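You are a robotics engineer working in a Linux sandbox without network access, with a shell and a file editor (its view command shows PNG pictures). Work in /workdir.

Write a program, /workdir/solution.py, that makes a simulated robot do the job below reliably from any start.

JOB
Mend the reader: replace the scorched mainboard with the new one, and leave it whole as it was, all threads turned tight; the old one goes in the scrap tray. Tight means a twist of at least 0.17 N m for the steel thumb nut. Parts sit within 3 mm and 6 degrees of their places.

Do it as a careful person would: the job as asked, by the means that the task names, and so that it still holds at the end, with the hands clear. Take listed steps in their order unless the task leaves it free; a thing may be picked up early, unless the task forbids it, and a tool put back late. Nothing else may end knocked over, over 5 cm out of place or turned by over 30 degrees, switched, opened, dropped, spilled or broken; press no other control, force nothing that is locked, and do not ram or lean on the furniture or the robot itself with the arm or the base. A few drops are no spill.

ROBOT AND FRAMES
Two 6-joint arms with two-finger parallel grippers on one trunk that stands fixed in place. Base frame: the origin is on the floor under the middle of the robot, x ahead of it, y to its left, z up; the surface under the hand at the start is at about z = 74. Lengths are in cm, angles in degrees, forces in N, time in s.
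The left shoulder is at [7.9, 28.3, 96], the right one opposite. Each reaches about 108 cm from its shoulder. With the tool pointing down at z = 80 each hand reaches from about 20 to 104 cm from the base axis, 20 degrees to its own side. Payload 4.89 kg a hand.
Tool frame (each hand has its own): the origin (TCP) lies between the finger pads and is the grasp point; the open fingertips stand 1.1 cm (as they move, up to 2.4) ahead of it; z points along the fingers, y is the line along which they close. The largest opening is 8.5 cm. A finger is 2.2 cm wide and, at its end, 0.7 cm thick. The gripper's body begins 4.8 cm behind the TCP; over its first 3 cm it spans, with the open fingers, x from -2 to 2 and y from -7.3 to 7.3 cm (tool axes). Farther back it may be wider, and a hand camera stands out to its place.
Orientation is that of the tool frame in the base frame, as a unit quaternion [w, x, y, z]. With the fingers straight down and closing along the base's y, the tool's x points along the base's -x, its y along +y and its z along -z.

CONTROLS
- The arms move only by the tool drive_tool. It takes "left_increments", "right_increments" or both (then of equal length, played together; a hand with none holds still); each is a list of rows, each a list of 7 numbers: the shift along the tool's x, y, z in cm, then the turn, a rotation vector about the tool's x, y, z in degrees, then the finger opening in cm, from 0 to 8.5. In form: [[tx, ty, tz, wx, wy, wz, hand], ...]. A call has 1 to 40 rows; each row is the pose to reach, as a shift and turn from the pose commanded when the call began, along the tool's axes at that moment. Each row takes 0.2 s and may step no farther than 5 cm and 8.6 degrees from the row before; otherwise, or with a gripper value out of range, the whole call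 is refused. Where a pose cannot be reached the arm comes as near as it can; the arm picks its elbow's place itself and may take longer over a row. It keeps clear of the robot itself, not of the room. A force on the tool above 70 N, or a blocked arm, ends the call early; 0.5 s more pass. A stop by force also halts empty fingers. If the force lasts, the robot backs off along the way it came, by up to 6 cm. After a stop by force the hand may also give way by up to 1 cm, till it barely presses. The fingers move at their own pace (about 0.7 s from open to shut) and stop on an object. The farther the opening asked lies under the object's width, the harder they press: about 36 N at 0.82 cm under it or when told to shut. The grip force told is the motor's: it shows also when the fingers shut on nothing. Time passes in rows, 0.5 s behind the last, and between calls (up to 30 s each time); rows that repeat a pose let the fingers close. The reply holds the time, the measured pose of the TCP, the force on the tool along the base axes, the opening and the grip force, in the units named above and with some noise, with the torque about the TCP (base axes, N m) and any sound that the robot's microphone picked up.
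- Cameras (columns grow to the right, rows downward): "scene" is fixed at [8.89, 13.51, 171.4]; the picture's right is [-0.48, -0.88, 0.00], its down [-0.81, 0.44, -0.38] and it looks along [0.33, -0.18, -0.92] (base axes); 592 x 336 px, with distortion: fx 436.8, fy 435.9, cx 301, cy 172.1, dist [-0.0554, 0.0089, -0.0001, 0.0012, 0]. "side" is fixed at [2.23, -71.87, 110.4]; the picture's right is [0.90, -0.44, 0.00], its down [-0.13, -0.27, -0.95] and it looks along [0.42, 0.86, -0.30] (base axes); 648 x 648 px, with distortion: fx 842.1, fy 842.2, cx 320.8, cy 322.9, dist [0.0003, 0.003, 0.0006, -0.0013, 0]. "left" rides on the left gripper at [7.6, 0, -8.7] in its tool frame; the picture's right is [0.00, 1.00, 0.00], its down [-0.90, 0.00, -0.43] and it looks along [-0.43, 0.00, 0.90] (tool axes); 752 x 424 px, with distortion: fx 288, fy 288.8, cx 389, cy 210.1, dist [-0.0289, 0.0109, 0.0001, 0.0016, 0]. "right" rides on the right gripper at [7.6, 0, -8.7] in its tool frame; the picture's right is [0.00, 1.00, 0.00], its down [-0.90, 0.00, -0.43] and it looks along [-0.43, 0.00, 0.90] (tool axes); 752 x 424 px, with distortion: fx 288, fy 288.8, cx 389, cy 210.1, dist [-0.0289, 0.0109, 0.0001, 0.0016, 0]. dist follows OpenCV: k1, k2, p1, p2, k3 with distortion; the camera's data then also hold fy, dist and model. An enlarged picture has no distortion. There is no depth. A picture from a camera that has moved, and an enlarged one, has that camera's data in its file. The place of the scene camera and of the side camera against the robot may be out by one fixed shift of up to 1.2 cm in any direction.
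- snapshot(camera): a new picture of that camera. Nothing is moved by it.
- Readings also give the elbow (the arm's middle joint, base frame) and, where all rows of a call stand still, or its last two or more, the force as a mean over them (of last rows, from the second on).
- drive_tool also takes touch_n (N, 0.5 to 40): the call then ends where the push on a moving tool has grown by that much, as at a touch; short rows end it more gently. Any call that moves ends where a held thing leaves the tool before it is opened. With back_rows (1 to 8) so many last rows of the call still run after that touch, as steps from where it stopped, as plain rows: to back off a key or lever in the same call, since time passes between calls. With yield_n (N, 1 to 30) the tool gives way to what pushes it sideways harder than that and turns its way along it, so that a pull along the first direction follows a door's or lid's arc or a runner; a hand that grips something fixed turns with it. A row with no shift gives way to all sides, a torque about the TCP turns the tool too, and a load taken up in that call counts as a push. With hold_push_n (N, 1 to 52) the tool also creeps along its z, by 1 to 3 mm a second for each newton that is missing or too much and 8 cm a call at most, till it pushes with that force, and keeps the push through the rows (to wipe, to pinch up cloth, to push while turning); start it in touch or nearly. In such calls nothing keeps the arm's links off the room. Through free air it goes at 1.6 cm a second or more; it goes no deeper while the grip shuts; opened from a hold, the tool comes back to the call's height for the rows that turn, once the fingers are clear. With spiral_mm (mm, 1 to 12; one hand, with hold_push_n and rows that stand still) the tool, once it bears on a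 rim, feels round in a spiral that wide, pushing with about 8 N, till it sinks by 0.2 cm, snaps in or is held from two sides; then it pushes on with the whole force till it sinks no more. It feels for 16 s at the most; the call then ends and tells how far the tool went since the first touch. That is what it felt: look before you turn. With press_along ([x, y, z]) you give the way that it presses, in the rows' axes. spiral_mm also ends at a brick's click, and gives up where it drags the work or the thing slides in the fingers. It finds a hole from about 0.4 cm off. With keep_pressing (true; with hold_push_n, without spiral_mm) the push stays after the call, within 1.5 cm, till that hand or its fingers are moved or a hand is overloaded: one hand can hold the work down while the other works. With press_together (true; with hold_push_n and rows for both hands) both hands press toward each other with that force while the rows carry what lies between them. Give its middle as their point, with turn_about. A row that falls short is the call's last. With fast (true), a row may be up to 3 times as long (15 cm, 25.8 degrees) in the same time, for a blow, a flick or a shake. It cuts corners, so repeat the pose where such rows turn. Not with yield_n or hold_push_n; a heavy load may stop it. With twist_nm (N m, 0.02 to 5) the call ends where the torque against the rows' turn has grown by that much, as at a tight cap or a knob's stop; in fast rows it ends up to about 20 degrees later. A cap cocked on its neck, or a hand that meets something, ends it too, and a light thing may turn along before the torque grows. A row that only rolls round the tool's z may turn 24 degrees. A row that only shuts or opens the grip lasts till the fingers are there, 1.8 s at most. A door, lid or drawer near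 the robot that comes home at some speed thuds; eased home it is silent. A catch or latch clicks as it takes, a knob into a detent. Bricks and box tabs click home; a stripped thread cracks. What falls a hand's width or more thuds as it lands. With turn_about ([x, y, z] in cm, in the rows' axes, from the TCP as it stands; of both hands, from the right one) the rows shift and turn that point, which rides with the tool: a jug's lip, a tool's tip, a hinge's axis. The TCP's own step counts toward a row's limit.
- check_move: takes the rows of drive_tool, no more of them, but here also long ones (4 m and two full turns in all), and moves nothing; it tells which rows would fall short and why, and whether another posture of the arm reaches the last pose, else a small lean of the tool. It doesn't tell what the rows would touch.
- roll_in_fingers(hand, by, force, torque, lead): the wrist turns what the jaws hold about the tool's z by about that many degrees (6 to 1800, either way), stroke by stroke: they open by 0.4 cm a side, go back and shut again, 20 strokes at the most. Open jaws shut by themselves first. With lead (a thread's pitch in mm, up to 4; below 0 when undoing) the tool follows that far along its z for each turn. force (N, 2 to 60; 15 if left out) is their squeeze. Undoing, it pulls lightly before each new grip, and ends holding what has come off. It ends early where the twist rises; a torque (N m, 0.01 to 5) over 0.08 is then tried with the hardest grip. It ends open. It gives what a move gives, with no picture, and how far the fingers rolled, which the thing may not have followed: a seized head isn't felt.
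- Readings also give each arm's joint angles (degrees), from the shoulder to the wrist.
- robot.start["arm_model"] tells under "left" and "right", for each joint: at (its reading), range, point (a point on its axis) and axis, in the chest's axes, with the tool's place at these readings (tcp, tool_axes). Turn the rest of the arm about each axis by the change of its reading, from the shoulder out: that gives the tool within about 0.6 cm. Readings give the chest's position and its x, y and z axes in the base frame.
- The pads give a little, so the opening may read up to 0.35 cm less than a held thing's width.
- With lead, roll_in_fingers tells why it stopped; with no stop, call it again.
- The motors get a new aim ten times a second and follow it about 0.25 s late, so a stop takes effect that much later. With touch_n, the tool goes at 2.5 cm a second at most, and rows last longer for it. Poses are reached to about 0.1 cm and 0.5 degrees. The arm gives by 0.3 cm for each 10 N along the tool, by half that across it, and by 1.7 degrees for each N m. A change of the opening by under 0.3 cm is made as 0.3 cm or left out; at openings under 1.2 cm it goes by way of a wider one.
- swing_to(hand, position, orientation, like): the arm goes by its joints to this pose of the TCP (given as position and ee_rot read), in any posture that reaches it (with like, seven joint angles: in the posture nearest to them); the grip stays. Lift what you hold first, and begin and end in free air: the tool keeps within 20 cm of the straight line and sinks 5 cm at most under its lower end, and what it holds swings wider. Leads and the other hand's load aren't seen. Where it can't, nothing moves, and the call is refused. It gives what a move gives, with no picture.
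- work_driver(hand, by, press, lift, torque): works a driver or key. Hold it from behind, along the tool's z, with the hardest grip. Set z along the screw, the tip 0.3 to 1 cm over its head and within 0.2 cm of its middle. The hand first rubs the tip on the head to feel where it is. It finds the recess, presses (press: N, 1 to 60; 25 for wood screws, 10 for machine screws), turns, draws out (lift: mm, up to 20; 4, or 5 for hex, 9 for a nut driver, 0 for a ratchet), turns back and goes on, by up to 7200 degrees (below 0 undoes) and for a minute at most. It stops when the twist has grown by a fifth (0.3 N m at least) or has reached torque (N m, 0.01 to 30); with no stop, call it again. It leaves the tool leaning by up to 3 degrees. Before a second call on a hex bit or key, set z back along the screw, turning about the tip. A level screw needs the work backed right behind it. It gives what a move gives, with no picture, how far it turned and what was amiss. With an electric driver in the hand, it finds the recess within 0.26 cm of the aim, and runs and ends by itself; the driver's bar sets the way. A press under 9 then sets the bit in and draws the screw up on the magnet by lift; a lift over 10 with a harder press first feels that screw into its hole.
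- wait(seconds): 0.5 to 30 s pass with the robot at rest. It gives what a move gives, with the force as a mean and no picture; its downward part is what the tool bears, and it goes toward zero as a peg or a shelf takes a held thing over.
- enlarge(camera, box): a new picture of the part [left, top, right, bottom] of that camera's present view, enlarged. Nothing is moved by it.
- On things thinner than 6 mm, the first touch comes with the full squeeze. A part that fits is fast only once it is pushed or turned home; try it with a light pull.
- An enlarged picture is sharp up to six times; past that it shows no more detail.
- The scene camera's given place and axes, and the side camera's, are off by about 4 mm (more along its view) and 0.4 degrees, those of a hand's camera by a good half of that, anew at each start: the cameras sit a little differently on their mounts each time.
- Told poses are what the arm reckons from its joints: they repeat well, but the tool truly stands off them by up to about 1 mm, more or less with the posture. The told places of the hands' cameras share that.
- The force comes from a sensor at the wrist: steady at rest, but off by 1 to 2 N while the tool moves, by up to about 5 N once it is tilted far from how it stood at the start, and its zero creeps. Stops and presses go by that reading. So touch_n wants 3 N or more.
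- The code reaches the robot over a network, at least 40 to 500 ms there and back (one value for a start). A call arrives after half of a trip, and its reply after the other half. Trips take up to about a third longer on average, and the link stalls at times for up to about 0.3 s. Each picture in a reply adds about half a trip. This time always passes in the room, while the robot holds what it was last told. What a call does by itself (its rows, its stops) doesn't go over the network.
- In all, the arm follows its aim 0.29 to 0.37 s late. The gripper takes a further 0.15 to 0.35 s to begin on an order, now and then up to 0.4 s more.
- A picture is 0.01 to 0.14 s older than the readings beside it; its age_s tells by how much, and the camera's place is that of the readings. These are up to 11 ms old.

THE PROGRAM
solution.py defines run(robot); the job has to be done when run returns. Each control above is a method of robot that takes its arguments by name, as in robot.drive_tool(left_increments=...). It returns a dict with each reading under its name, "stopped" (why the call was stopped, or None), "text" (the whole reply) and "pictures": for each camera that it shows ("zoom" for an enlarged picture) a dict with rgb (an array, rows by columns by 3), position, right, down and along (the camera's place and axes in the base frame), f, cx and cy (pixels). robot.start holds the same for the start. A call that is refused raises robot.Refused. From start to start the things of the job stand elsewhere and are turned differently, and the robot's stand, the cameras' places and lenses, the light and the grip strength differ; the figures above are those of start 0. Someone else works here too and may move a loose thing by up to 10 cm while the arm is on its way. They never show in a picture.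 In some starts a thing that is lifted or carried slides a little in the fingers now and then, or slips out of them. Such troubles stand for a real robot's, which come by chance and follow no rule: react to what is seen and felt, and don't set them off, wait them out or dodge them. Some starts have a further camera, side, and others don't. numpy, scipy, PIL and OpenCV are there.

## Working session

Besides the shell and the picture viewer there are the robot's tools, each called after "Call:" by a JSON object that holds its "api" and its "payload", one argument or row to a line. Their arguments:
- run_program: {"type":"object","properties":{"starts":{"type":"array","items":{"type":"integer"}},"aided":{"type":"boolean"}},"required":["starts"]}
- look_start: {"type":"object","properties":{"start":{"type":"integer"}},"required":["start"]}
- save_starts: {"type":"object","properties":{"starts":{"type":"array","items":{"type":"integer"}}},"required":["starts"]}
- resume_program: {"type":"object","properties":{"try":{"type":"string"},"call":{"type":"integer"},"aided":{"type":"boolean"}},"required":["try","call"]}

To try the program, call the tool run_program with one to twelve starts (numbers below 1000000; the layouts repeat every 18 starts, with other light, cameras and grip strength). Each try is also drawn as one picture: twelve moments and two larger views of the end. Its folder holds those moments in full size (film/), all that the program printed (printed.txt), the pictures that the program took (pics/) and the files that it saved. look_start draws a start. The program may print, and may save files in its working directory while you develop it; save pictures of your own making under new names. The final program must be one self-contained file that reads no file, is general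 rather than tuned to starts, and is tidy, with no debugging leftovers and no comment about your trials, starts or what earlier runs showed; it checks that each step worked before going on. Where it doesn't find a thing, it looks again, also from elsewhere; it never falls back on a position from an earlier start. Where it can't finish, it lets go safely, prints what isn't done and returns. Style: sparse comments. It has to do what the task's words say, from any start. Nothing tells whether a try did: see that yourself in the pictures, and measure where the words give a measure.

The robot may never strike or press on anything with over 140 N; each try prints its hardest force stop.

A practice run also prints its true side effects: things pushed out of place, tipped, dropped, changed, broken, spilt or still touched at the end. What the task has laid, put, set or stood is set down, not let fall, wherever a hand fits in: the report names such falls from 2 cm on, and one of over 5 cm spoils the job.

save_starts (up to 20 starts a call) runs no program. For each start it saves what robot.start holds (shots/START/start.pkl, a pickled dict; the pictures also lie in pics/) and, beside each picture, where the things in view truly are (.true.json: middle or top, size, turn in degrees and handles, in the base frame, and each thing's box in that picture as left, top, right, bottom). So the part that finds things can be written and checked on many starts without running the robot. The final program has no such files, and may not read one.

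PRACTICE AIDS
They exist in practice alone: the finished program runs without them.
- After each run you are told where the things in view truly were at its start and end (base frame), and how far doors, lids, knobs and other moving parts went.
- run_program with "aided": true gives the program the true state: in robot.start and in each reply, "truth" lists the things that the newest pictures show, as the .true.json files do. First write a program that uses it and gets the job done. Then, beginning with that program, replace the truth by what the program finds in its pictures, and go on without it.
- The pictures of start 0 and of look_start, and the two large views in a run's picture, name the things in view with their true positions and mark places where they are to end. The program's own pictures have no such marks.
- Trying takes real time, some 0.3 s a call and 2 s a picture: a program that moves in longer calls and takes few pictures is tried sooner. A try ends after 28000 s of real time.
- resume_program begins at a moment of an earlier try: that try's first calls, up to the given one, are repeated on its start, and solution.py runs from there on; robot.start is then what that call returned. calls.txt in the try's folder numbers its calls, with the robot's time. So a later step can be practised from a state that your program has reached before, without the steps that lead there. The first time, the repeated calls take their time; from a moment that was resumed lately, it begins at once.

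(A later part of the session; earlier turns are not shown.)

View /workdir/m.png

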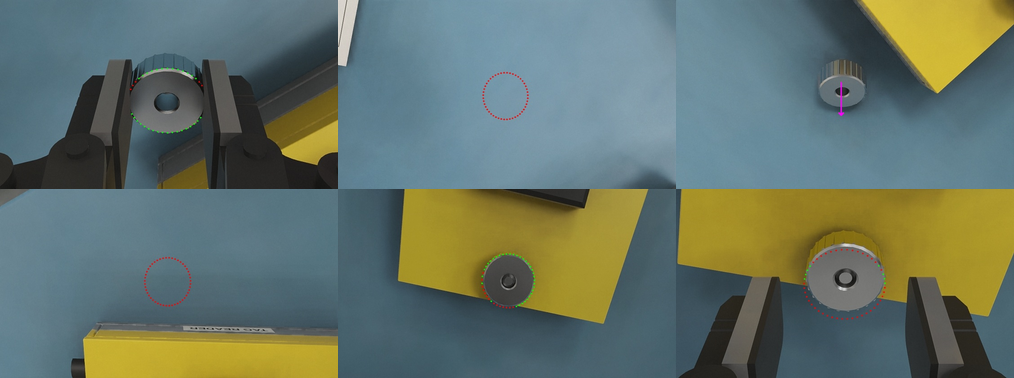

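```bash
cd /workdir/dev && wc -l p*.py && cat p0_head.py p1_vision.py
```

```text
   84 p0_head.py
  319 p1_vision.py
  323 p2_parts.py
  268 p3_arm.py
  717 p4_job.py
 1711 total
"""Replace the scorched mainboard of the reader. Lengths in cm, angles in degrees."""
from collections import namedtuple
from functools import partial
from itertools import product

import cv2
import numpy as np
from scipy.ndimage import gaussian_filter1d, map_coordinates
from scipy.optimize import least_squares
from scipy.spatial.transform import Rotation

UP = np.array([0.0, 0.0, 1.0])
TABLE = 74.0


class Trouble(Exception):
    """Something went amiss, and the step is to be tried anew."""


class Failure(Exception):
    """A step could not be done."""


# ---------------------------------------------------------------- poses

def frame(at=(0, 0, 0), yaw=0.0, rot=None):
    pose = np.eye(4)
    pose[:3, :3] = turn(UP * yaw) if rot is None else rot
    pose[:3, 3] = at
    return pose


def turn(vector):
    return Rotation.from_rotvec(vector, degrees=True).as_matrix()


def rotvec(rot):
    return Rotation.from_matrix(rot).as_rotvec(degrees=True)


def apply(pose, points):
    return np.asarray(points, float) @ pose[:3, :3].T + pose[:3, 3]


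def inverse(pose):
    return np.linalg.inv(pose)


def shifted(pose, by):
    return frame(pose[:3, 3] + by, rot=pose[:3, :3])


def raised(pose, by):
    return shifted(pose, UP * by)


def nudged(pose, change):
    return pose @ frame(change[:3], rot=turn(change[3:6]))


def heading(pose):
    return float(np.degrees(np.arctan2(pose[1, 0], pose[0, 0])))


def tilt(pose):
    return float(np.degrees(np.arccos(np.clip(pose[2, 2], -1, 1))))


def wrap(angle):
    return (angle + 180.0) % 360.0 - 180.0


def levelled(pose, z):
    return frame([*pose[:2, 3], z], heading(pose))


def both_ways(pose):
    return [pose, pose @ frame(yaw=180)]


def apart(a, b):
    return float(np.linalg.norm(a[:2, 3] - b[:2, 3]))


# ---------------------------------------------------------------- pictures

MAT_COLOUR = np.array([0.78, 1.05, 1.17]) * 110
BRIGHT = np.array([0.34, 0.33, 0.33])
YELLOW = np.array([0.5, 0.3, -0.8])
GREEN = np.array([-0.2, 1.2, -1.0])
WARM = np.array([1.2, 0.0, -0.8])
RED = np.array([1.0, -0.5, -0.5])


def steely(rgb):
    return 0.7 * rgb.mean(-1) - abs(rgb[..., 0] - rgb[..., 2] - 5)


def white_balance(rgb, otherwise=np.ones(3)):
    pixels = rgb[::2, ::2].reshape(-1, 3).astype(float)
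    light = pixels.mean(1)
    mat = pixels[(pixels[:, 2] - pixels[:, 0] > 0.18 * light) & (light > 45)]
    return MAT_COLOUR / np.median(mat, 0) if len(mat) > 0.04 * len(pixels) else otherwise


def ramp(value, low, high):
    return np.clip((value - low) / (high - low), 0, 1)


def colour_classes(rgb):
    light = rgb.mean(-1)
    r, g, b = np.moveaxis(rgb / (light[..., None] + 4), -1, 0)
    yellow = ramp(g - b, 0.45, 0.65) * ramp(light, 30, 50)
    mat = ramp(b - r, 0.16, 0.28) * ramp(light, 35, 50) * ramp(light, 175, 155)
    neutral = ramp(abs(b - r), 0.24, 0.14) * ramp(abs(g - b), 0.2, 0.1)
    return {
        'mat': mat,
        'yellow': yellow,
        'red': ramp(r - g, 0.45, 0.7) * ramp(g - b, -0.12, -0.04),
        'green': ramp(g - b, 0.06, 0.16) * ramp(r - g, 0.22, 0.12) * (1 - yellow) * ramp(light, 55, 75),
        'dark': ramp(light, 85, 55) * ramp(abs(b - r), 0.4, 0.25),
        'white': neutral * ramp(light, 135, 165),
        'grey': neutral * ramp(light, 35, 55),
        'steel': ramp(abs(b - r), 0.33, 0.2) * ramp(abs(g - b), 0.2, 0.1) * ramp(light, 25, 45),
    }


def shaded(points, eye, pose, boxes):
    """Which points lie behind one of the boxes (given in pose), seen from the eye."""
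    hidden = np.zeros(points.shape[:-1], bool)
    local = inverse(pose)
    start = apply(local, eye)
    ray = apply(local, points) - start
    ray[abs(ray) < 1e-9] = 1e-9
    for low, high in boxes:
        a, b = (np.array(low) - start) / ray, (np.array(high) - start) / ray
        enter, leave = np.minimum(a, b).max(-1), np.maximum(a, b).min(-1)
        hidden |= (enter < leave) & (enter < 0.995) & (leave > 0)
    return hidden


class View:
    """A picture with its camera, and the things known to stand in the way."""

    def __init__(self, picture, gain, mount=np.zeros(6), screens=()):
        self.rgb = (picture['rgb'] * gain).astype(np.float32)
        axes = np.stack([picture['right'], picture['down'], picture['along']], 1)
        self.told = frame(picture['position'], rot=Rotation.from_matrix(axes).as_matrix())
        self.pose = nudged(self.told, mount)
        self.focus = np.array([picture['f'], picture.get('fy', picture['f'])])
        self.centre = np.array([picture['cx'], picture['cy']])
        self.dist = picture.get('dist', np.zeros(5))
        self.screens = list(screens)
        self.size = np.array(self.rgb.shape[1::-1])

    @property
    def eye(self):
        return self.pose[:3, 3]

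    def project(self, points, pose=None):
        local = apply(inverse(self.pose if pose is None else pose), points)
        x, y = np.moveaxis(local[..., :2] / np.maximum(local[..., 2:], 0.1), -1, 0)
        k1, k2, p1, p2, k3 = self.dist
        r = np.minimum(x * x + y * y, 3.0)
        scale = 1 + r * (k1 + r * (k2 + r * k3))
        x, y = x * scale + 2 * p1 * x * y + p2 * (r + 2 * x * x), y * scale + p1 * (r + 2 * y * y) + 2 * p2 * x * y
        return np.stack([x, y], -1) * self.focus + self.centre

    def sees(self, points):
        pixels = self.project(points)
        seen = ((pixels > 2) & (pixels < self.size - 3)).all(-1)
        for pose, boxes in self.screens:
            seen &= ~shaded(points, self.eye, pose, boxes)
        return seen

    def along_ray(self, point, z):
        """The point at height z that is seen in the same place."""
        return self.eye + (point - self.eye) * (z - self.eye[2]) / (point[2] - self.eye[2])

    def colours_at(self, points):
        pixels = self.project(points).astype(np.float32)
        step = np.median(np.linalg.norm(np.diff(pixels, axis=0), axis=-1))
        source = cv2.GaussianBlur(self.rgb, (0, 0), np.clip(0.35 * step, 0.6, 4.0))
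        return cv2.remap(source, pixels[..., 0], pixels[..., 1], cv2.INTER_LINEAR)

    def classes_at(self, points):
        """Colour classes at a grid of points, all zero where they are hidden."""
        seen = self.sees(points).astype(np.float32)
        found = {name: np.float32(value) * seen for name, value in colour_classes(self.colours_at(points)).items()}
        return {**found, 'seen': seen, 'hidden': 1 - seen}


def plane_grid(centre, half, step, z):
    xs, ys = (c + np.arange(-h, h + step / 2, step) for c, h in zip(centre, np.broadcast_to(half, 2)))
    x, y = np.meshgrid(xs, ys, indexing='ij')
    return np.stack([x, y, np.full_like(x, z)], -1)


# ---------------------------------------------------------------- edges

class Edge:
    """Points along a level outline that runs anticlockwise round its face.

    tint: the colour that the face has more of than its surround; wall: depth of the side below it
    (None leaves out the side that faces the camera); reach: how far off it can be told from others.
    """

    def __init__(self, corners, z, tint, wall=0.0, reach=2.0, spacing=0.3, trim=0.2, closed=True):
        corners = np.array(corners, float)
        ends = np.roll(corners, -1, 0)
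        points, tangents = [], []
        for a, b in list(zip(corners, ends))[:None if closed else -1]:
            length = np.linalg.norm(b - a)
            count = max(1, int((length - 2 * trim) / spacing))
            for s in trim + (np.arange(count) + 0.5) / count * (length - 2 * trim):
                points.append([*(a + (b - a) * s / length), z])
                tangents.append([*((b - a) / length), 0.0])
        self.points, self.tangents = np.array(points), np.array(tangents)
        self.outward = np.cross(self.tangents, UP)
        self.tint, self.wall, self.reach = tint, wall, reach

    def visible(self, eye):
        facing = ((eye - self.points) * self.outward).sum(1) > 0
        if self.wall is None:
            return self.points[~facing], self.tangents[~facing]
        return self.points - np.outer(facing, UP) * self.wall, self.tangents


def rectangle(hx, hy, cx=0.0, cy=0.0):
    return [(cx - hx, cy - hy), (cx + hx, cy - hy), (cx + hx, cy + hy), (cx - hx, cy + hy)]


def ring(radius, z, tint, centre=(0, 0), count=24, **options):
    angles = np.arange(count) * 2 * np.pi / count
    corners = np.stack([np.cos(angles), np.sin(angles)], 1) * radius / np.cos(np.pi / count) + centre
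    return Edge(corners, z, tint, spacing=9.0, trim=0.0, **options)


def trace(view, shape, pose, reach):
    """Look across each visible edge point for the colour step that belongs to it."""
    eye = apply(inverse(pose), view.eye)
    found = []
    for edge in shape.edges:
        if edge.reach < reach:
            continue
        local, tangents = edge.visible(eye)
        keep = view.sees(apply(pose, local)) & ~shaded(local, eye, np.eye(4), shape.screens)
        if not keep.any():
            continue
        local, tangents = local[keep], tangents[keep]
        pixels = view.project(apply(pose, local))
        along = view.project(apply(pose, local + 0.01 * tangents)) - pixels
        along /= np.linalg.norm(along, axis=1, keepdims=True)
        normal = np.stack([-along[:, 1], along[:, 0]], 1)
        scale = view.focus[0] / np.linalg.norm(local - eye, axis=1)
        span = max(3.0, reach * float(np.median(scale)))
        blur = max(1.0, span / 14)
        steps = np.arange(-np.ceil(span + 2), np.ceil(span + 2) + 0.1, 0.5)
        grid = (pixels[:, None, None] + normal[:, None, None] * steps[:, None, None]
                + along[:, None, None] * np.linspace(-2, 2, 5)[:, None])
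        channel = edge.tint(view.rgb) if callable(edge.tint) else view.rgb @ edge.tint.astype(np.float32)
        profile = map_coordinates(channel, [grid[..., 1], grid[..., 0]], order=1, mode='nearest').mean(-1)
        drop = -gaussian_filter1d(profile, 2 * blur, axis=1, order=1, mode='nearest') * 5 * blur
        peak = np.zeros_like(drop, bool)
        peak[:, 1:-1] = (drop[:, 1:-1] >= drop[:, :-2]) & (drop[:, 1:-1] > drop[:, 2:])
        merit = np.where(peak, np.sqrt(np.maximum(drop, 0)) * np.exp(-0.5 * (steps / span) ** 2), 0)
        best = np.clip(merit.argmax(1), 1, len(steps) - 2)
        before, top, after = (drop[np.arange(len(best)), best + k] for k in (-1, 0, 1))
        offset = steps[best] + 0.25 * (before - after) / np.minimum(before - 2 * top + after, -1e-6)
        weight = ramp(top, 3, 12) * (merit.max(1) > 0)
        found.append(np.column_stack([local, pixels + normal * np.nan_to_num(offset)[:, None], normal, scale, weight]))
    return np.vstack(found) if found else np.zeros((0, 9))


def misfit(view, marks, pose, camera=None):
    """Distance, in cm at the part, between traced edges and the model's."""
    pixels = view.project(apply(pose, marks[:, :3]), camera)
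    return ((pixels - marks[:, 3:5]) * marks[:, 5:7]).sum(1) / marks[:, 7]


def robust(error, weight, scale):
    return weight * np.sign(error) * np.sqrt(np.log1p((error / scale) ** 2))


def support(view, shape, pose):
    """The share of the visible edge points that the picture bears out, and their number."""
    marks = trace(view, shape, pose, 0.08)
    if len(marks) < 12:
        return 0.0, len(marks)
    near = abs(misfit(view, marks, pose)) < np.maximum(0.045, 1.0 / marks[:, 7])
    return float((near & (marks[:, 8] > 0.4)).mean()), len(marks)


LEVEL = (9, 9, 1e-4, 1e-3, 1e-3, 90)
LOOSE = (9, 9, 2.0, 10, 10, 90)


def refine(views, shape, guess, freedom=LEVEL, reach=0.9):
    """Fit a part's edges; freedom is how far each of the six pose numbers may stray."""
    freedom = np.array(freedom, float)
    pivot = frame(UP * shape.face)
    x = np.zeros(6)

    def posed(values):
        return nudged(guess @ pivot, values * freedom) @ inverse(pivot)

    for span in [r for r in (1.5, 0.9, 0.5, 0.3) if r <= reach] + [0.2, 0.12, 0.08]:
        marks = [trace(view, shape, posed(x), span) for view in views]
        if sum(len(m) for m in marks) < 12:
            return posed(x), 0.0
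        scale = max(0.015, span / 5)

        def errors(values):
            pose = posed(values)
            parts = [robust(misfit(view, m, pose), m[:, 8], scale) for view, m in zip(views, marks)]
            return np.concatenate(parts + [values * 3])

        x = least_squares(errors, x, x_scale='jac', max_nfev=25).x
    shares = np.array([support(view, shape, posed(x)) for view in views])
    return posed(x), float(shares[:, 0] @ shares[:, 1] / max(shares[:, 1].sum(), 1))


def level_pose(view, shape, guess):
    """The pose of a thing that stands level at the height of the guess, or None."""
    freedom = LEVEL if shape.period > 1 else LEVEL[:5] + (1e-3,)
    best, best_share = None, 0.6
    for reach in (0.3, 0.9, 1.5):
        pose, share = refine([view], shape, guess, freedom, reach)
        if share > best_share:
            best, best_share = levelled(pose, guess[2, 3]), share
        if share > 0.72:
            break
    return best


def lying_pose(view, shape, guess, anyhow):
    """The pose of a flat thing near the guess, or None; with anyhow, steep slants are tried too."""
    for reach in (0.3, 0.9, 1.5):
        level, level_share = refine([view], shape, levelled(guess, guess[2, 3]), LEVEL, reach)
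        pose, share = refine([view], shape, level if tilt(guess) < 2 else guess, LOOSE, 0.3 if level_share > 0.5 else reach)
        if max(level_share, share) > 0.6:
            break
    if anyhow and max(level_share, share) < 0.85:
        middle = apply(guess, UP * shape.face)
        for roll, pitch, reach in product((0, 20, -20, 45, -45), (0, 20, -20), (0.9, 1.5)):
            slanted = frame(rot=turn(UP * heading(guess)) @ turn([roll, pitch, 0])) @ frame(-UP * shape.face)
            height = max(middle[2], TABLE - apply(slanted, shape.corners)[:, 2].min())
            fit = refine([view], shape, shifted(slanted, view.along_ray(middle, height)), LOOSE, reach)
            if fit[1] > share and apply(fit[0], shape.corners)[:, 2].min() > TABLE - 0.6:
                pose, share = fit
    if max(level_share, share) <= 0.6:
        return None
    same = abs(pose[2, 3] - level[2, 3]) < 0.2 and tilt(pose) < 1.5
    if level_share > 0.6 and (same or level_share > share):
        return level
    return levelled(pose, pose[2, 3]) if tilt(pose) < 1.0 else pose


def fit_mount(views, shape, guess):
    """Find how a hand camera really sits, from views of one part lying level at a known height."""
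    spread = np.array([9, 9, 90, 0.3, 0.3, 0.3, 0.3, 0.3, 0.3])
    x = np.zeros(9)
    for span in (0.9, 0.5, 0.2, 0.12, 0.08):
        marks = [trace(view, shape, guess @ frame([*x[:2], 0], x[2]), span) for view in views]

        def errors(values):
            pose = guess @ frame([*values[:2], 0], values[2])
            parts = [robust(misfit(view, m, pose, nudged(view.told, values[3:])), m[:, 8], max(0.015, span / 5))
                     for view, m in zip(views, marks)]
            return np.concatenate(parts + [values / spread * 2])

        x = least_squares(errors, x, x_scale='jac', max_nfev=25).x
        for view in views:
            view.pose = nudged(view.told, x[3:])
    pose = guess @ frame([*x[:2], 0], x[2])
    return x[3:], pose, min(support(view, shape, pose)[0] for view in views)


def search(view, shape, centre, radius, z, count=3):
    """Places near the centre where the colours match a part lying level with its foot at z."""
    step = shape.grain if np.max(radius) < 25 else 1.5 * shape.grain
    half = int(np.ceil(shape.radius / step)) + 5
    grid = plane_grid(centre[:2], np.array(radius) + half * step, step, z + shape.face)
    classes = view.classes_at(grid)
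    local = plane_grid((0, 0), half * step, step, 0.0)
    best, yaws = np.full(grid.shape[:2], -9.0), np.zeros(grid.shape[:2])
    for yaw in np.arange(0, shape.period, 6.0):
        x, y, _ = np.moveaxis(local @ turn(UP * yaw), -1, 0)
        score = 0
        for name, weight, region in shape.patches:
            mask = region(x, y).astype(np.float32)
            score = score + weight * cv2.filter2D(classes[name], -1, mask / mask.sum(), borderType=cv2.BORDER_CONSTANT)
        yaws[score > best] = yaw
        best = np.maximum(best, score)
    best, yaws, grid = (a[half:-half, half:-half] for a in (best, yaws, grid))
    places = []
    for _ in range(count):
        at = np.unravel_index(best.argmax(), best.shape)
        places.append((frame([*grid[at][:2], z], yaws[at]), float(best[at])))
        best[np.linalg.norm(grid - grid[at], axis=-1) < 0.7 * shape.radius] = -9
    return places
```

```bash
cd /workdir/dev && cat p2_parts.py
```

```text
# ---------------------------------------------------------------- the parts (origin under the middle)

def within(hx, hy, cx=0.0, cy=0.0):
    return lambda x, y: (abs(x - cx) <= hx) & (abs(y - cy) <= hy)


def band(hx, hy, width):
    return lambda x, y: within(hx + width, hy + width)(x, y) & ~within(hx, hy)(x, y)


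def disc(inner, outer):
    return lambda x, y: (np.hypot(x, y) >= inner) & (np.hypot(x, y) <= outer)


def oval(hx, hy, centre, count=28):
    angles = (np.arange(count) + 0.5) * 2 * np.pi / count
    unit = np.stack([np.cos(angles), np.sin(angles)], 1)
    return np.sign(unit) * abs(unit) ** 0.71 * (hx, hy) + centre


def basin(hx, hy, wall, floor, rim):
    walls = [((-hx, hy - wall, 0), (hx, hy, rim)), ((-hx, -hy, 0), (hx, wall - hy, rim)),
             ((hx - wall, -hy, 0), (hx, hy, rim)), ((-hx, -hy, 0), (wall - hx, hy, rim))]
    return walls + [((-hx, -hy, 0), (hx, hy, floor))]


class Shape:
    """size: half length, half width and height; face: the height at which its colour patches lie;
    period: the turn after which it looks the same; screens: boxes of it that hide its own edges."""

    def __init__(self, size, face, edges=(), patches=(), period=180, grain=0.3, screens=(), boxes=None):
        self.size, self.face, self.edges, self.patches = size, face, edges, patches
        self.period, self.grain, self.screens = period, grain, screens
        self.boxes = boxes or [((-size[0], -size[1], 0.0), size)]
        self.corners = np.array([(x, y, z) for x, y in rectangle(*size[:2]) for z in (0.0, face)])
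        self.radius = float(np.hypot(*size[:2]))

    def distance(self, pose, points):
        """How far points lie outside the footprint, seen from above."""
        outside = abs(apply(inverse(levelled(pose, 0)), points)[..., :2]) - self.size[:2]
        return np.linalg.norm(np.maximum(outside, 0), axis=-1)


STUDS = (-6.1, 6.1)
STUD_TOP = 5.4
STUD_BOXES = [((x - 0.45, -0.45, 2.7), (x + 0.45, 0.45, STUD_TOP + 0.1)) for x in STUDS]

COVER = Shape(
    (7.5, 5.5, 3.6), 2.0,
    [Edge(rectangle(7.5, 5.5), 2.0, YELLOW, wall=2.0, spacing=0.4),
     Edge(rectangle(2.4, 2.6), 3.39, -YELLOW, wall=1.39)]
    + [ring(r + side * 0.083, 3.63, BRIGHT * side, reach=0.12) for r in (0.556, 1.155, 1.754) for side in (-1, 1)],
    [('yellow', 0.55, band(4.4, 3.4, 1.8)), ('yellow', -0.3, within(2, 2)), ('dark', 0.15, within(2, 2)),
     ('yellow', -0.4, band(7.7, 5.7, 1.2)), ('mat', 0.3, band(7.9, 5.9, 1.0))],
    180, 0.3, [((-2.3, -2.5, 2.0), (2.3, 2.5, 3.3))],
    [((-7.6, -5.6, -0.1), (7.6, 5.6, 2.0)), ((-2.4, -2.6, 2.0), (2.4, 2.6, 3.6))])

HOUSING = Shape(
    (7.5, 5.5, STUD_TOP), 2.0,
    [Edge(rectangle(7.5, 5.5), 1.92, WARM, wall=None),
     Edge(rectangle(7.1, 5.1), 1.97, -BRIGHT, reach=0.3, spacing=0.5, trim=0.4)],
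    [('grey', 0.55, band(6.0, 4.0, 1.3)), ('mat', -0.4, within(7.3, 5.3)), ('mat', 0.45, band(7.8, 5.8, 1.2))],
    180, 0.3, STUD_BOXES, STUD_BOXES + basin(7.5, 5.5, 0.5, 0.4, 2.0))

BAR = Shape(
    (6.9, 1.3, 0.8), 0.8,
    [Edge(rectangle(6.9, 1.3), 0.8, BRIGHT, wall=None, spacing=0.2)]
    + [ring(0.37, 0.8, -BRIGHT, (x, 0), 16, reach=0.3) for x in STUDS],
    [('white', 1.0, within(6.7, 1.1)), ('white', -0.8, band(7.1, 1.6, 1.0))],
    180, 0.2)

BAR_ON_EDGE = Shape(
    (6.9, 0.4, 2.6), 2.6,
    [Edge(rectangle(6.9, 0.4), 2.6, BRIGHT, wall=None, spacing=0.2)],
    [('white', 1.0, within(6.7, 0.3)), ('white', -0.8, band(7.1, 0.6, 0.6))],
    180, 0.12)

SPEAKER = (-2.71, -0.86)
BOARD = Shape(
    (4.2, 2.8, 1.05), 0.4,
    [Edge(side, 0.39, GREEN, closed=False, trim=0.0, spacing=0.15)
     for side in ([(3.9, 2.81), (0.6, 2.81)], [(4.21, -2.5), (4.21, 2.5)],
                  [(-3.7, -2.81), (3.9, -2.81)], [(-4.21, 0.7), (-4.21, -2.3)])]
    + [Edge(oval(0.835, 1.335, SPEAKER), 0.92, BRIGHT, trim=0.0, spacing=9.0, reach=0.9)],
    [('green', 0.6, lambda x, y: within(2.4, 2.6, 1.7)(x, y) & ~within(2.2, 1.9, 0.9)(x, y)),
     ('green', 0.15, within(0.6, 1.1, *SPEAKER)), ('green', -0.5, band(4.4, 3.0, 0.8)),
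     ('green', -0.15, within(1.4, 0.6, -2.7, 2.1)),
     ('dark', 0.3, lambda x, y: within(1.25, 1.8, *SPEAKER)(x, y) & ~within(0.85, 1.3, *SPEAKER)(x, y))],
    360, 0.2, [((-3.9, -2.5, 0.4), (-1.5, 0.8, 0.85)), ((-1.0, 1.45, 0.4), (0.2, 2.8, 1.05))])

NUT = Shape(
    (1.2, 1.2, 1.5), 1.5,
    [ring(1.2, 1.39, steely, count=48)],
    [('grey', 0.5, disc(0.45, 1.1)), ('steel', 0.5, disc(0.0, 1.1)), ('grey', -1.6, disc(1.6, 2.2)),
     ('hidden', -0.8, disc(1.6, 2.2))],
    1, 0.12)

TRAY = Shape(
    (8.0, 5.75, 2.6), 2.6,
    [Edge(rectangle(7.93, 5.68), 2.6, RED, wall=None, trim=1.2)],
    [('red', 1.0, band(5.5, 3.6, 1.9)), ('red', -0.8, band(8.3, 6.0, 1.2))],
    180, 0.3, boxes=basin(8.0, 5.75, 0.7, 0.4, 2.6))

REST = Shape((5.0, 1.8, 1.4), 1.4)


def is_scorched(view, pose):
    classes = view.classes_at(apply(pose, plane_grid((1.0, 0.0), (1.2, 1.2), 0.15, 0.4)))
    return classes['green'].sum() < 0.3 * classes['seen'].sum()


def fallen_bar(view, guess):
    """The pose of a bar that lies anyhow or stands on its long edge, or None."""
    pose = lying_pose(view, BAR, guess, True)
    face = plane_grid((0, 0), (6.0, 1.1), 0.2, BAR.face)
    too_narrow = pose is not None and view.classes_at(apply(pose, face))['mat'].mean() > 0.2
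    place, score = search(view, BAR_ON_EDGE, guess[:3, 3], 4, TABLE, 1)[0]
    standing = level_pose(view, BAR_ON_EDGE, place) if score > (0.6 if too_narrow else 0.82) else None
    return pose if standing is None else standing @ frame((0, 0.4, 1.3), rot=turn([90, 0, 0]))


NUT_MIDDLE = frame(UP)
NUT_BODY = ((1.2, 0.5, 1.5, 0.7), (0.75, 0.0, 0.5, 0.0))
NUT_RESTS = {0: 1.0, 44: 1.2, 90: 1.2, 180: 0.5}  # the tilts at which it can lie, and the height of its middle


def nut_sketch(pose, eye, points):
    """A sketch of the nut along the rays to the points; steel that mirrors the table hardly shows."""
    start = apply(inverse(pose), eye)
    ray = apply(inverse(pose), points) - start
    ray /= np.linalg.norm(ray, axis=-1, keepdims=True)
    sketch, nearest = np.zeros(points.shape[:-1]), np.inf
    flat = (ray[..., :2] ** 2).sum(-1) + 1e-9
    closest = -(ray[..., :2] @ start[:2]) / flat
    for radius, low, high, knurl in NUT_BODY:
        half = np.sqrt(np.maximum(closest ** 2 - (start[:2] @ start[:2] - radius ** 2) / flat, 0))
        ends = np.sort([(z - start[2]) / (ray[..., 2] + 1e-9) for z in (low, high)], 0)
        depth = np.maximum(closest - half, ends[0])
        hit = (depth < np.minimum(closest + half, ends[1])) & (depth < nearest)
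        x, y, _ = np.moveaxis(start + depth[..., None] * ray, -1, 0)
        side = depth > ends[0]
        normal = np.where(side[..., None], np.stack([x, y, 0 * x], -1) / radius, UP)
        rise = (ray - 2 * (ray * normal).sum(-1, keepdims=True) * normal) @ pose[2, :3]
        tone = np.where(side, 2 + knurl * np.sin(20 * np.arctan2(y, x)), 0.8 * radius) * np.interp(rise, [-0.3, 0.1], [0.1, 1])
        sketch = np.where(hit, np.where(np.hypot(x, y) < 0.36, -1, tone), sketch)
        nearest = np.where(hit, depth, nearest)
    return sketch


def edge_field(image, faint):
    """The direction of edges as a doubled angle, of about unit length where they are not faint."""
    gx, gy = np.gradient(cv2.GaussianBlur(np.float32(image), (0, 0), 1.0), axis=(0, 1))
    field = np.atleast_3d((gx + 1j * gy) ** 2).mean(-1)
    field /= abs(field) + faint ** 2
    return np.float32([field.real, field.imag])


def without_print(image):
    """Wipe out thin white lines on black, like the rings on the speaker."""
    wiped = cv2.morphologyEx(image, cv2.MORPH_OPEN, np.ones((7, 7), np.uint8))
    black = cv2.morphologyEx(np.uint8(wiped.mean(-1) < 60), cv2.MORPH_OPEN, np.ones((17, 17), np.uint8))
    return np.where(black[..., None], wiped, image)


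def shows_collar(view, pose):
    angles = np.radians(np.arange(0, 360, 10))
    spokes = np.stack([np.cos(angles), np.sin(angles), 0 * angles], 1)[:, None] * np.arange(0.55, 0.95, 0.02)[:, None]
    pixels = view.project(apply(pose, spokes + UP * NUT.face)).astype(np.float32)
    light = cv2.remap(cv2.GaussianBlur(view.rgb.mean(-1), (0, 0), 1.0), pixels[..., 0], pixels[..., 1], cv2.INTER_LINEAR)
    return np.median(abs(light[:, 6:] + light[:, :-6] - 2 * light[:, 3:-3]).max(1)) > 0.14 * light.mean()


def fallen_nut(views, foot):
    """The pose of a nut that lies anyhow near this point of its support, or None."""
    step, centre = 0.06, foot + UP
    grid, window = (plane_grid(centre[:2], half * step, step, centre[2]) for half in (70, 30))
    fields = [edge_field(without_print(view.colours_at(grid)), 2.0) * view.sees(grid) for view in views]
    found = {}
    for fall, height in NUT_RESTS.items():
        for yaw in range(0, 360 if fall % 180 else 1, 10):
            pose = frame(foot + UP * height, rot=turn(UP * yaw) @ turn([0, fall, 0])) @ inverse(NUT_MIDDLE)
            score = 0
            for view, field in zip(views, fields):
                model = edge_field(nut_sketch(pose, view.eye, window), 0.07)
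                score += sum(cv2.filter2D(a, -1, b, borderType=cv2.BORDER_CONSTANT) for a, b in zip(field, model))
                score -= 0.35 * np.hypot(*model).sum()
            at = np.unravel_index(score.argmax(), score.shape)
            found[fall, yaw] = score[at] * step / len(views), shifted(pose, grid[at] - centre)
    fall, yaw = max(found, key=lambda key: found[key][0])
    if found[fall, yaw][0] < -1.0:
        return None
    if fall % 180 == 0:
        fall = 180 * shows_collar(views[-1], found[0, 0][1])
    return found[fall, yaw][1]


# The leaflet leans on a stand; its origin is the middle of its foot, y points to the back.
SHEET = frame(rot=turn([63.0, 0, 0]))
SHEET_HALF, SHEET_HIGH, STAND_DEEP = 21.0, 29.7, 19.5


def find_leaflet(views, table):
    """The pose at which paper lies inside the sheet's outline, within the table's, and the mat just outside it."""
    across, upward = np.linspace(-20, 20, 21), np.linspace(1.5, 20, 10)

    def border(margin):
        return [(u, -margin, 0) for u in across] + [(s * (SHEET_HALF + margin), v, 0) for s in (-1, 1) for v in upward]

    inside, outside = border(-0.7) + border(-2.5), border(0.7) + border(2.5)
    drawings = [(u, v, 0) for u in across for v in (3, 6, 9)]
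    layers = []
    for view in views:
        classes = colour_classes(cv2.GaussianBlur(view.rgb, (0, 0), 1.0))
        hull = cv2.convexHull(view.project(table[view.sees(table)]).astype(np.int32))
        on_table = cv2.fillConvexPoly(np.zeros_like(classes['mat']), hull, 1)
        paper = np.minimum(classes['grey'] + classes['yellow'] + classes['dark'], 1)
        layers.append((view, paper * on_table, classes['mat'], classes['yellow'] * on_table))

    def match(places, yaw, view, paper, mat, yellow):
        inner, outer, drawn = (np.float32(view.project(places + apply(frame(yaw=yaw) @ SHEET, points)))
                               for points in (inside, outside, drawings))
        paper, bare, mat, yellow = (cv2.remap(layer, pixels[..., 0], pixels[..., 1], cv2.INTER_LINEAR)
                                    for layer, pixels in ((paper, inner), (mat, inner), (mat, outer), (yellow, drawn)))
        return (paper * (0.3 + mat) - bare).mean(1) + yellow.mean(1)

    def best_of(centre, half, step, yaws):
        places = plane_grid(centre, half, step, TABLE).reshape(-1, 1, 3)
        scores = np.array([sum(match(places, yaw, *layer) for layer in layers) for yaw in yaws])
        i, j = np.unravel_index(scores.argmax(), scores.shape)
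        return frame(places[j, 0], yaws[i])

    pose = best_of((78, 0), (42, 42), 2.0, np.arange(-150, -29, 6.0))
    return best_of(pose[:2, 3], 3.0, 0.3, heading(pose) + np.arange(-6, 6.1, 1.0))


def leaflet_distance(leaflet, points):
    local = apply(inverse(leaflet), points)
    before = apply(inverse(SHEET), local)[:, 2]
    outside = np.stack([abs(local[:, 0]) - SHEET_HALF, before, local[:, 1] - STAND_DEEP], 1)
    above = local[:, 2] - SHEET_HIGH * SHEET[2, 1]
    return np.maximum(np.linalg.norm(np.maximum(outside, 0), axis=1) + np.minimum(outside.max(1), 0), above)


# ---------------------------------------------------------------- the bench

class Bench:
    """What is known to lie on the table, and where the table is bare."""

    def __init__(self, things):
        self.things, self.leaflet = things, None
        self.cells = plane_grid((78, 4), (54, 56), 1.0, TABLE)
        self.free = np.zeros(self.cells.shape[:2], bool)
        self.outline = None

    def others(self, part=None):
        return [thing for thing in self.things if thing is not part and thing.pose is not None and not thing.holder]

    def ground(self, points, part, margin=0.0):
        """The height of whatever lies under each point, the part itself left out."""
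        height = np.full(points.shape[:-1], TABLE)
        for other in self.others(part):
            local = apply(inverse(levelled(other.pose, 0)), points)[..., :2]
            for low, high in other.shape.boxes:
                over = ((local + margin > low[:2]) & (local - margin < high[:2])).all(-1)
                height = np.where(over, np.maximum(height, other.pose[2, 3] + high[2]), height)
        return height

    def clear_height(self):
        """The height at which a hand passes over everything; a part gone astray may lie on top of others."""
        tops = [TABLE + 11.0 if thing.astray else thing.pose[2, 3] + thing.shape.size[2] for thing in self.others()]
        return max(tops + [TABLE + STUD_TOP]) + 0.7

    def screens(self, part=None):
        """What may hide a thing: the leaflet and, for a given part, all the others."""
        sheet = (-SHEET_HALF - 1, -1, -1), (SHEET_HALF + 1, SHEET_HIGH + 1, 0.1)
        others = [(other.pose, other.shape.boxes) for other in self.others(part)] if part else []
        return others + ([] if self.leaflet is None else [(self.leaflet @ SHEET, [sheet])])

    def note_free_table(self, view):
        classes = view.classes_at(self.cells)
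        seen = cv2.erode(classes['seen'], np.ones((3, 3), np.uint8)) > 0
        self.free = np.where(seen, classes['mat'] > 0.5, self.free)

    def lay_out(self, views):
        """Find the table's outline and the leaflet on it."""
        for view in views:
            self.note_free_table(view)
        solid = cv2.morphologyEx(self.free.astype(np.uint8), cv2.MORPH_OPEN, np.ones((5, 5), np.uint8))
        if not solid.any():
            raise Trouble('the table was not seen')
        self.outline = cv2.convexHull(self.cells[solid > 0][:, :2].astype(np.float32))
        self.leaflet = find_leaflet(views, self.cells[np.outer(solid.any(1), solid.any(0))])

    def inland(self, point):
        """How far a point lies inside the table's edge."""
        return cv2.pointPolygonTest(self.outline, (float(point[0]), float(point[1])), True)

    def could_bear(self, part, pose):
        under = apply(pose, plane_grid((0, 0), part.shape.size[:2], 0.6, 0.0))
        return (self.inland(pose[:3, 3]) > -3 and leaflet_distance(self.leaflet, [pose[:3, 3]])[0] > 1.5
                and self.ground(under, part).max() > pose[2, 3] - 1.2)

    def way_out(self, part):
        """The level direction away from whatever stands close beside the part, or None."""
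        middle, foot = part.middle, apply(part.pose, part.shape.corners)[:, 2].min()
        around = plane_grid(middle[:2], part.shape.radius + 2.5, 0.3, middle[2]).reshape(-1, 3)
        near = part.shape.distance(frame(middle, heading(part.pose)), around) < 2.5
        taken = (self.ground(around, part) > max(foot, TABLE) + 0.6) | (leaflet_distance(self.leaflet, around) < 3)
        way = (middle - around[near & taken]).sum(0)
        return way / np.linalg.norm(way) if way.any() else None

    def elbow_room(self, part, yaw):
        """For each cell of the table, the room round the part if it lay there."""
        edge = cv2.distanceTransform(np.pad(self.free, 1).astype(np.uint8), cv2.DIST_L2, 5)[1:-1, 1:-1]
        inland = np.reshape([self.inland(cell) for cell in self.cells.reshape(-1, 3)], edge.shape)
        room = np.where(edge < 3, 0, np.minimum(edge + 5, inland + 1))
        for other in self.others(part):
            room = np.minimum(room, other.shape.distance(other.pose, self.cells))
            if other.spot is not None:
                room = np.minimum(room, other.shape.distance(other.spot, self.cells))
        around = plane_grid((0, 0), int(part.shape.radius) + 1, 1.0, 0)
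        footprint = part.shape.distance(frame(yaw=yaw), around) < 0.5
        return cv2.erode(room.astype(np.float32), footprint.astype(np.uint8))
```

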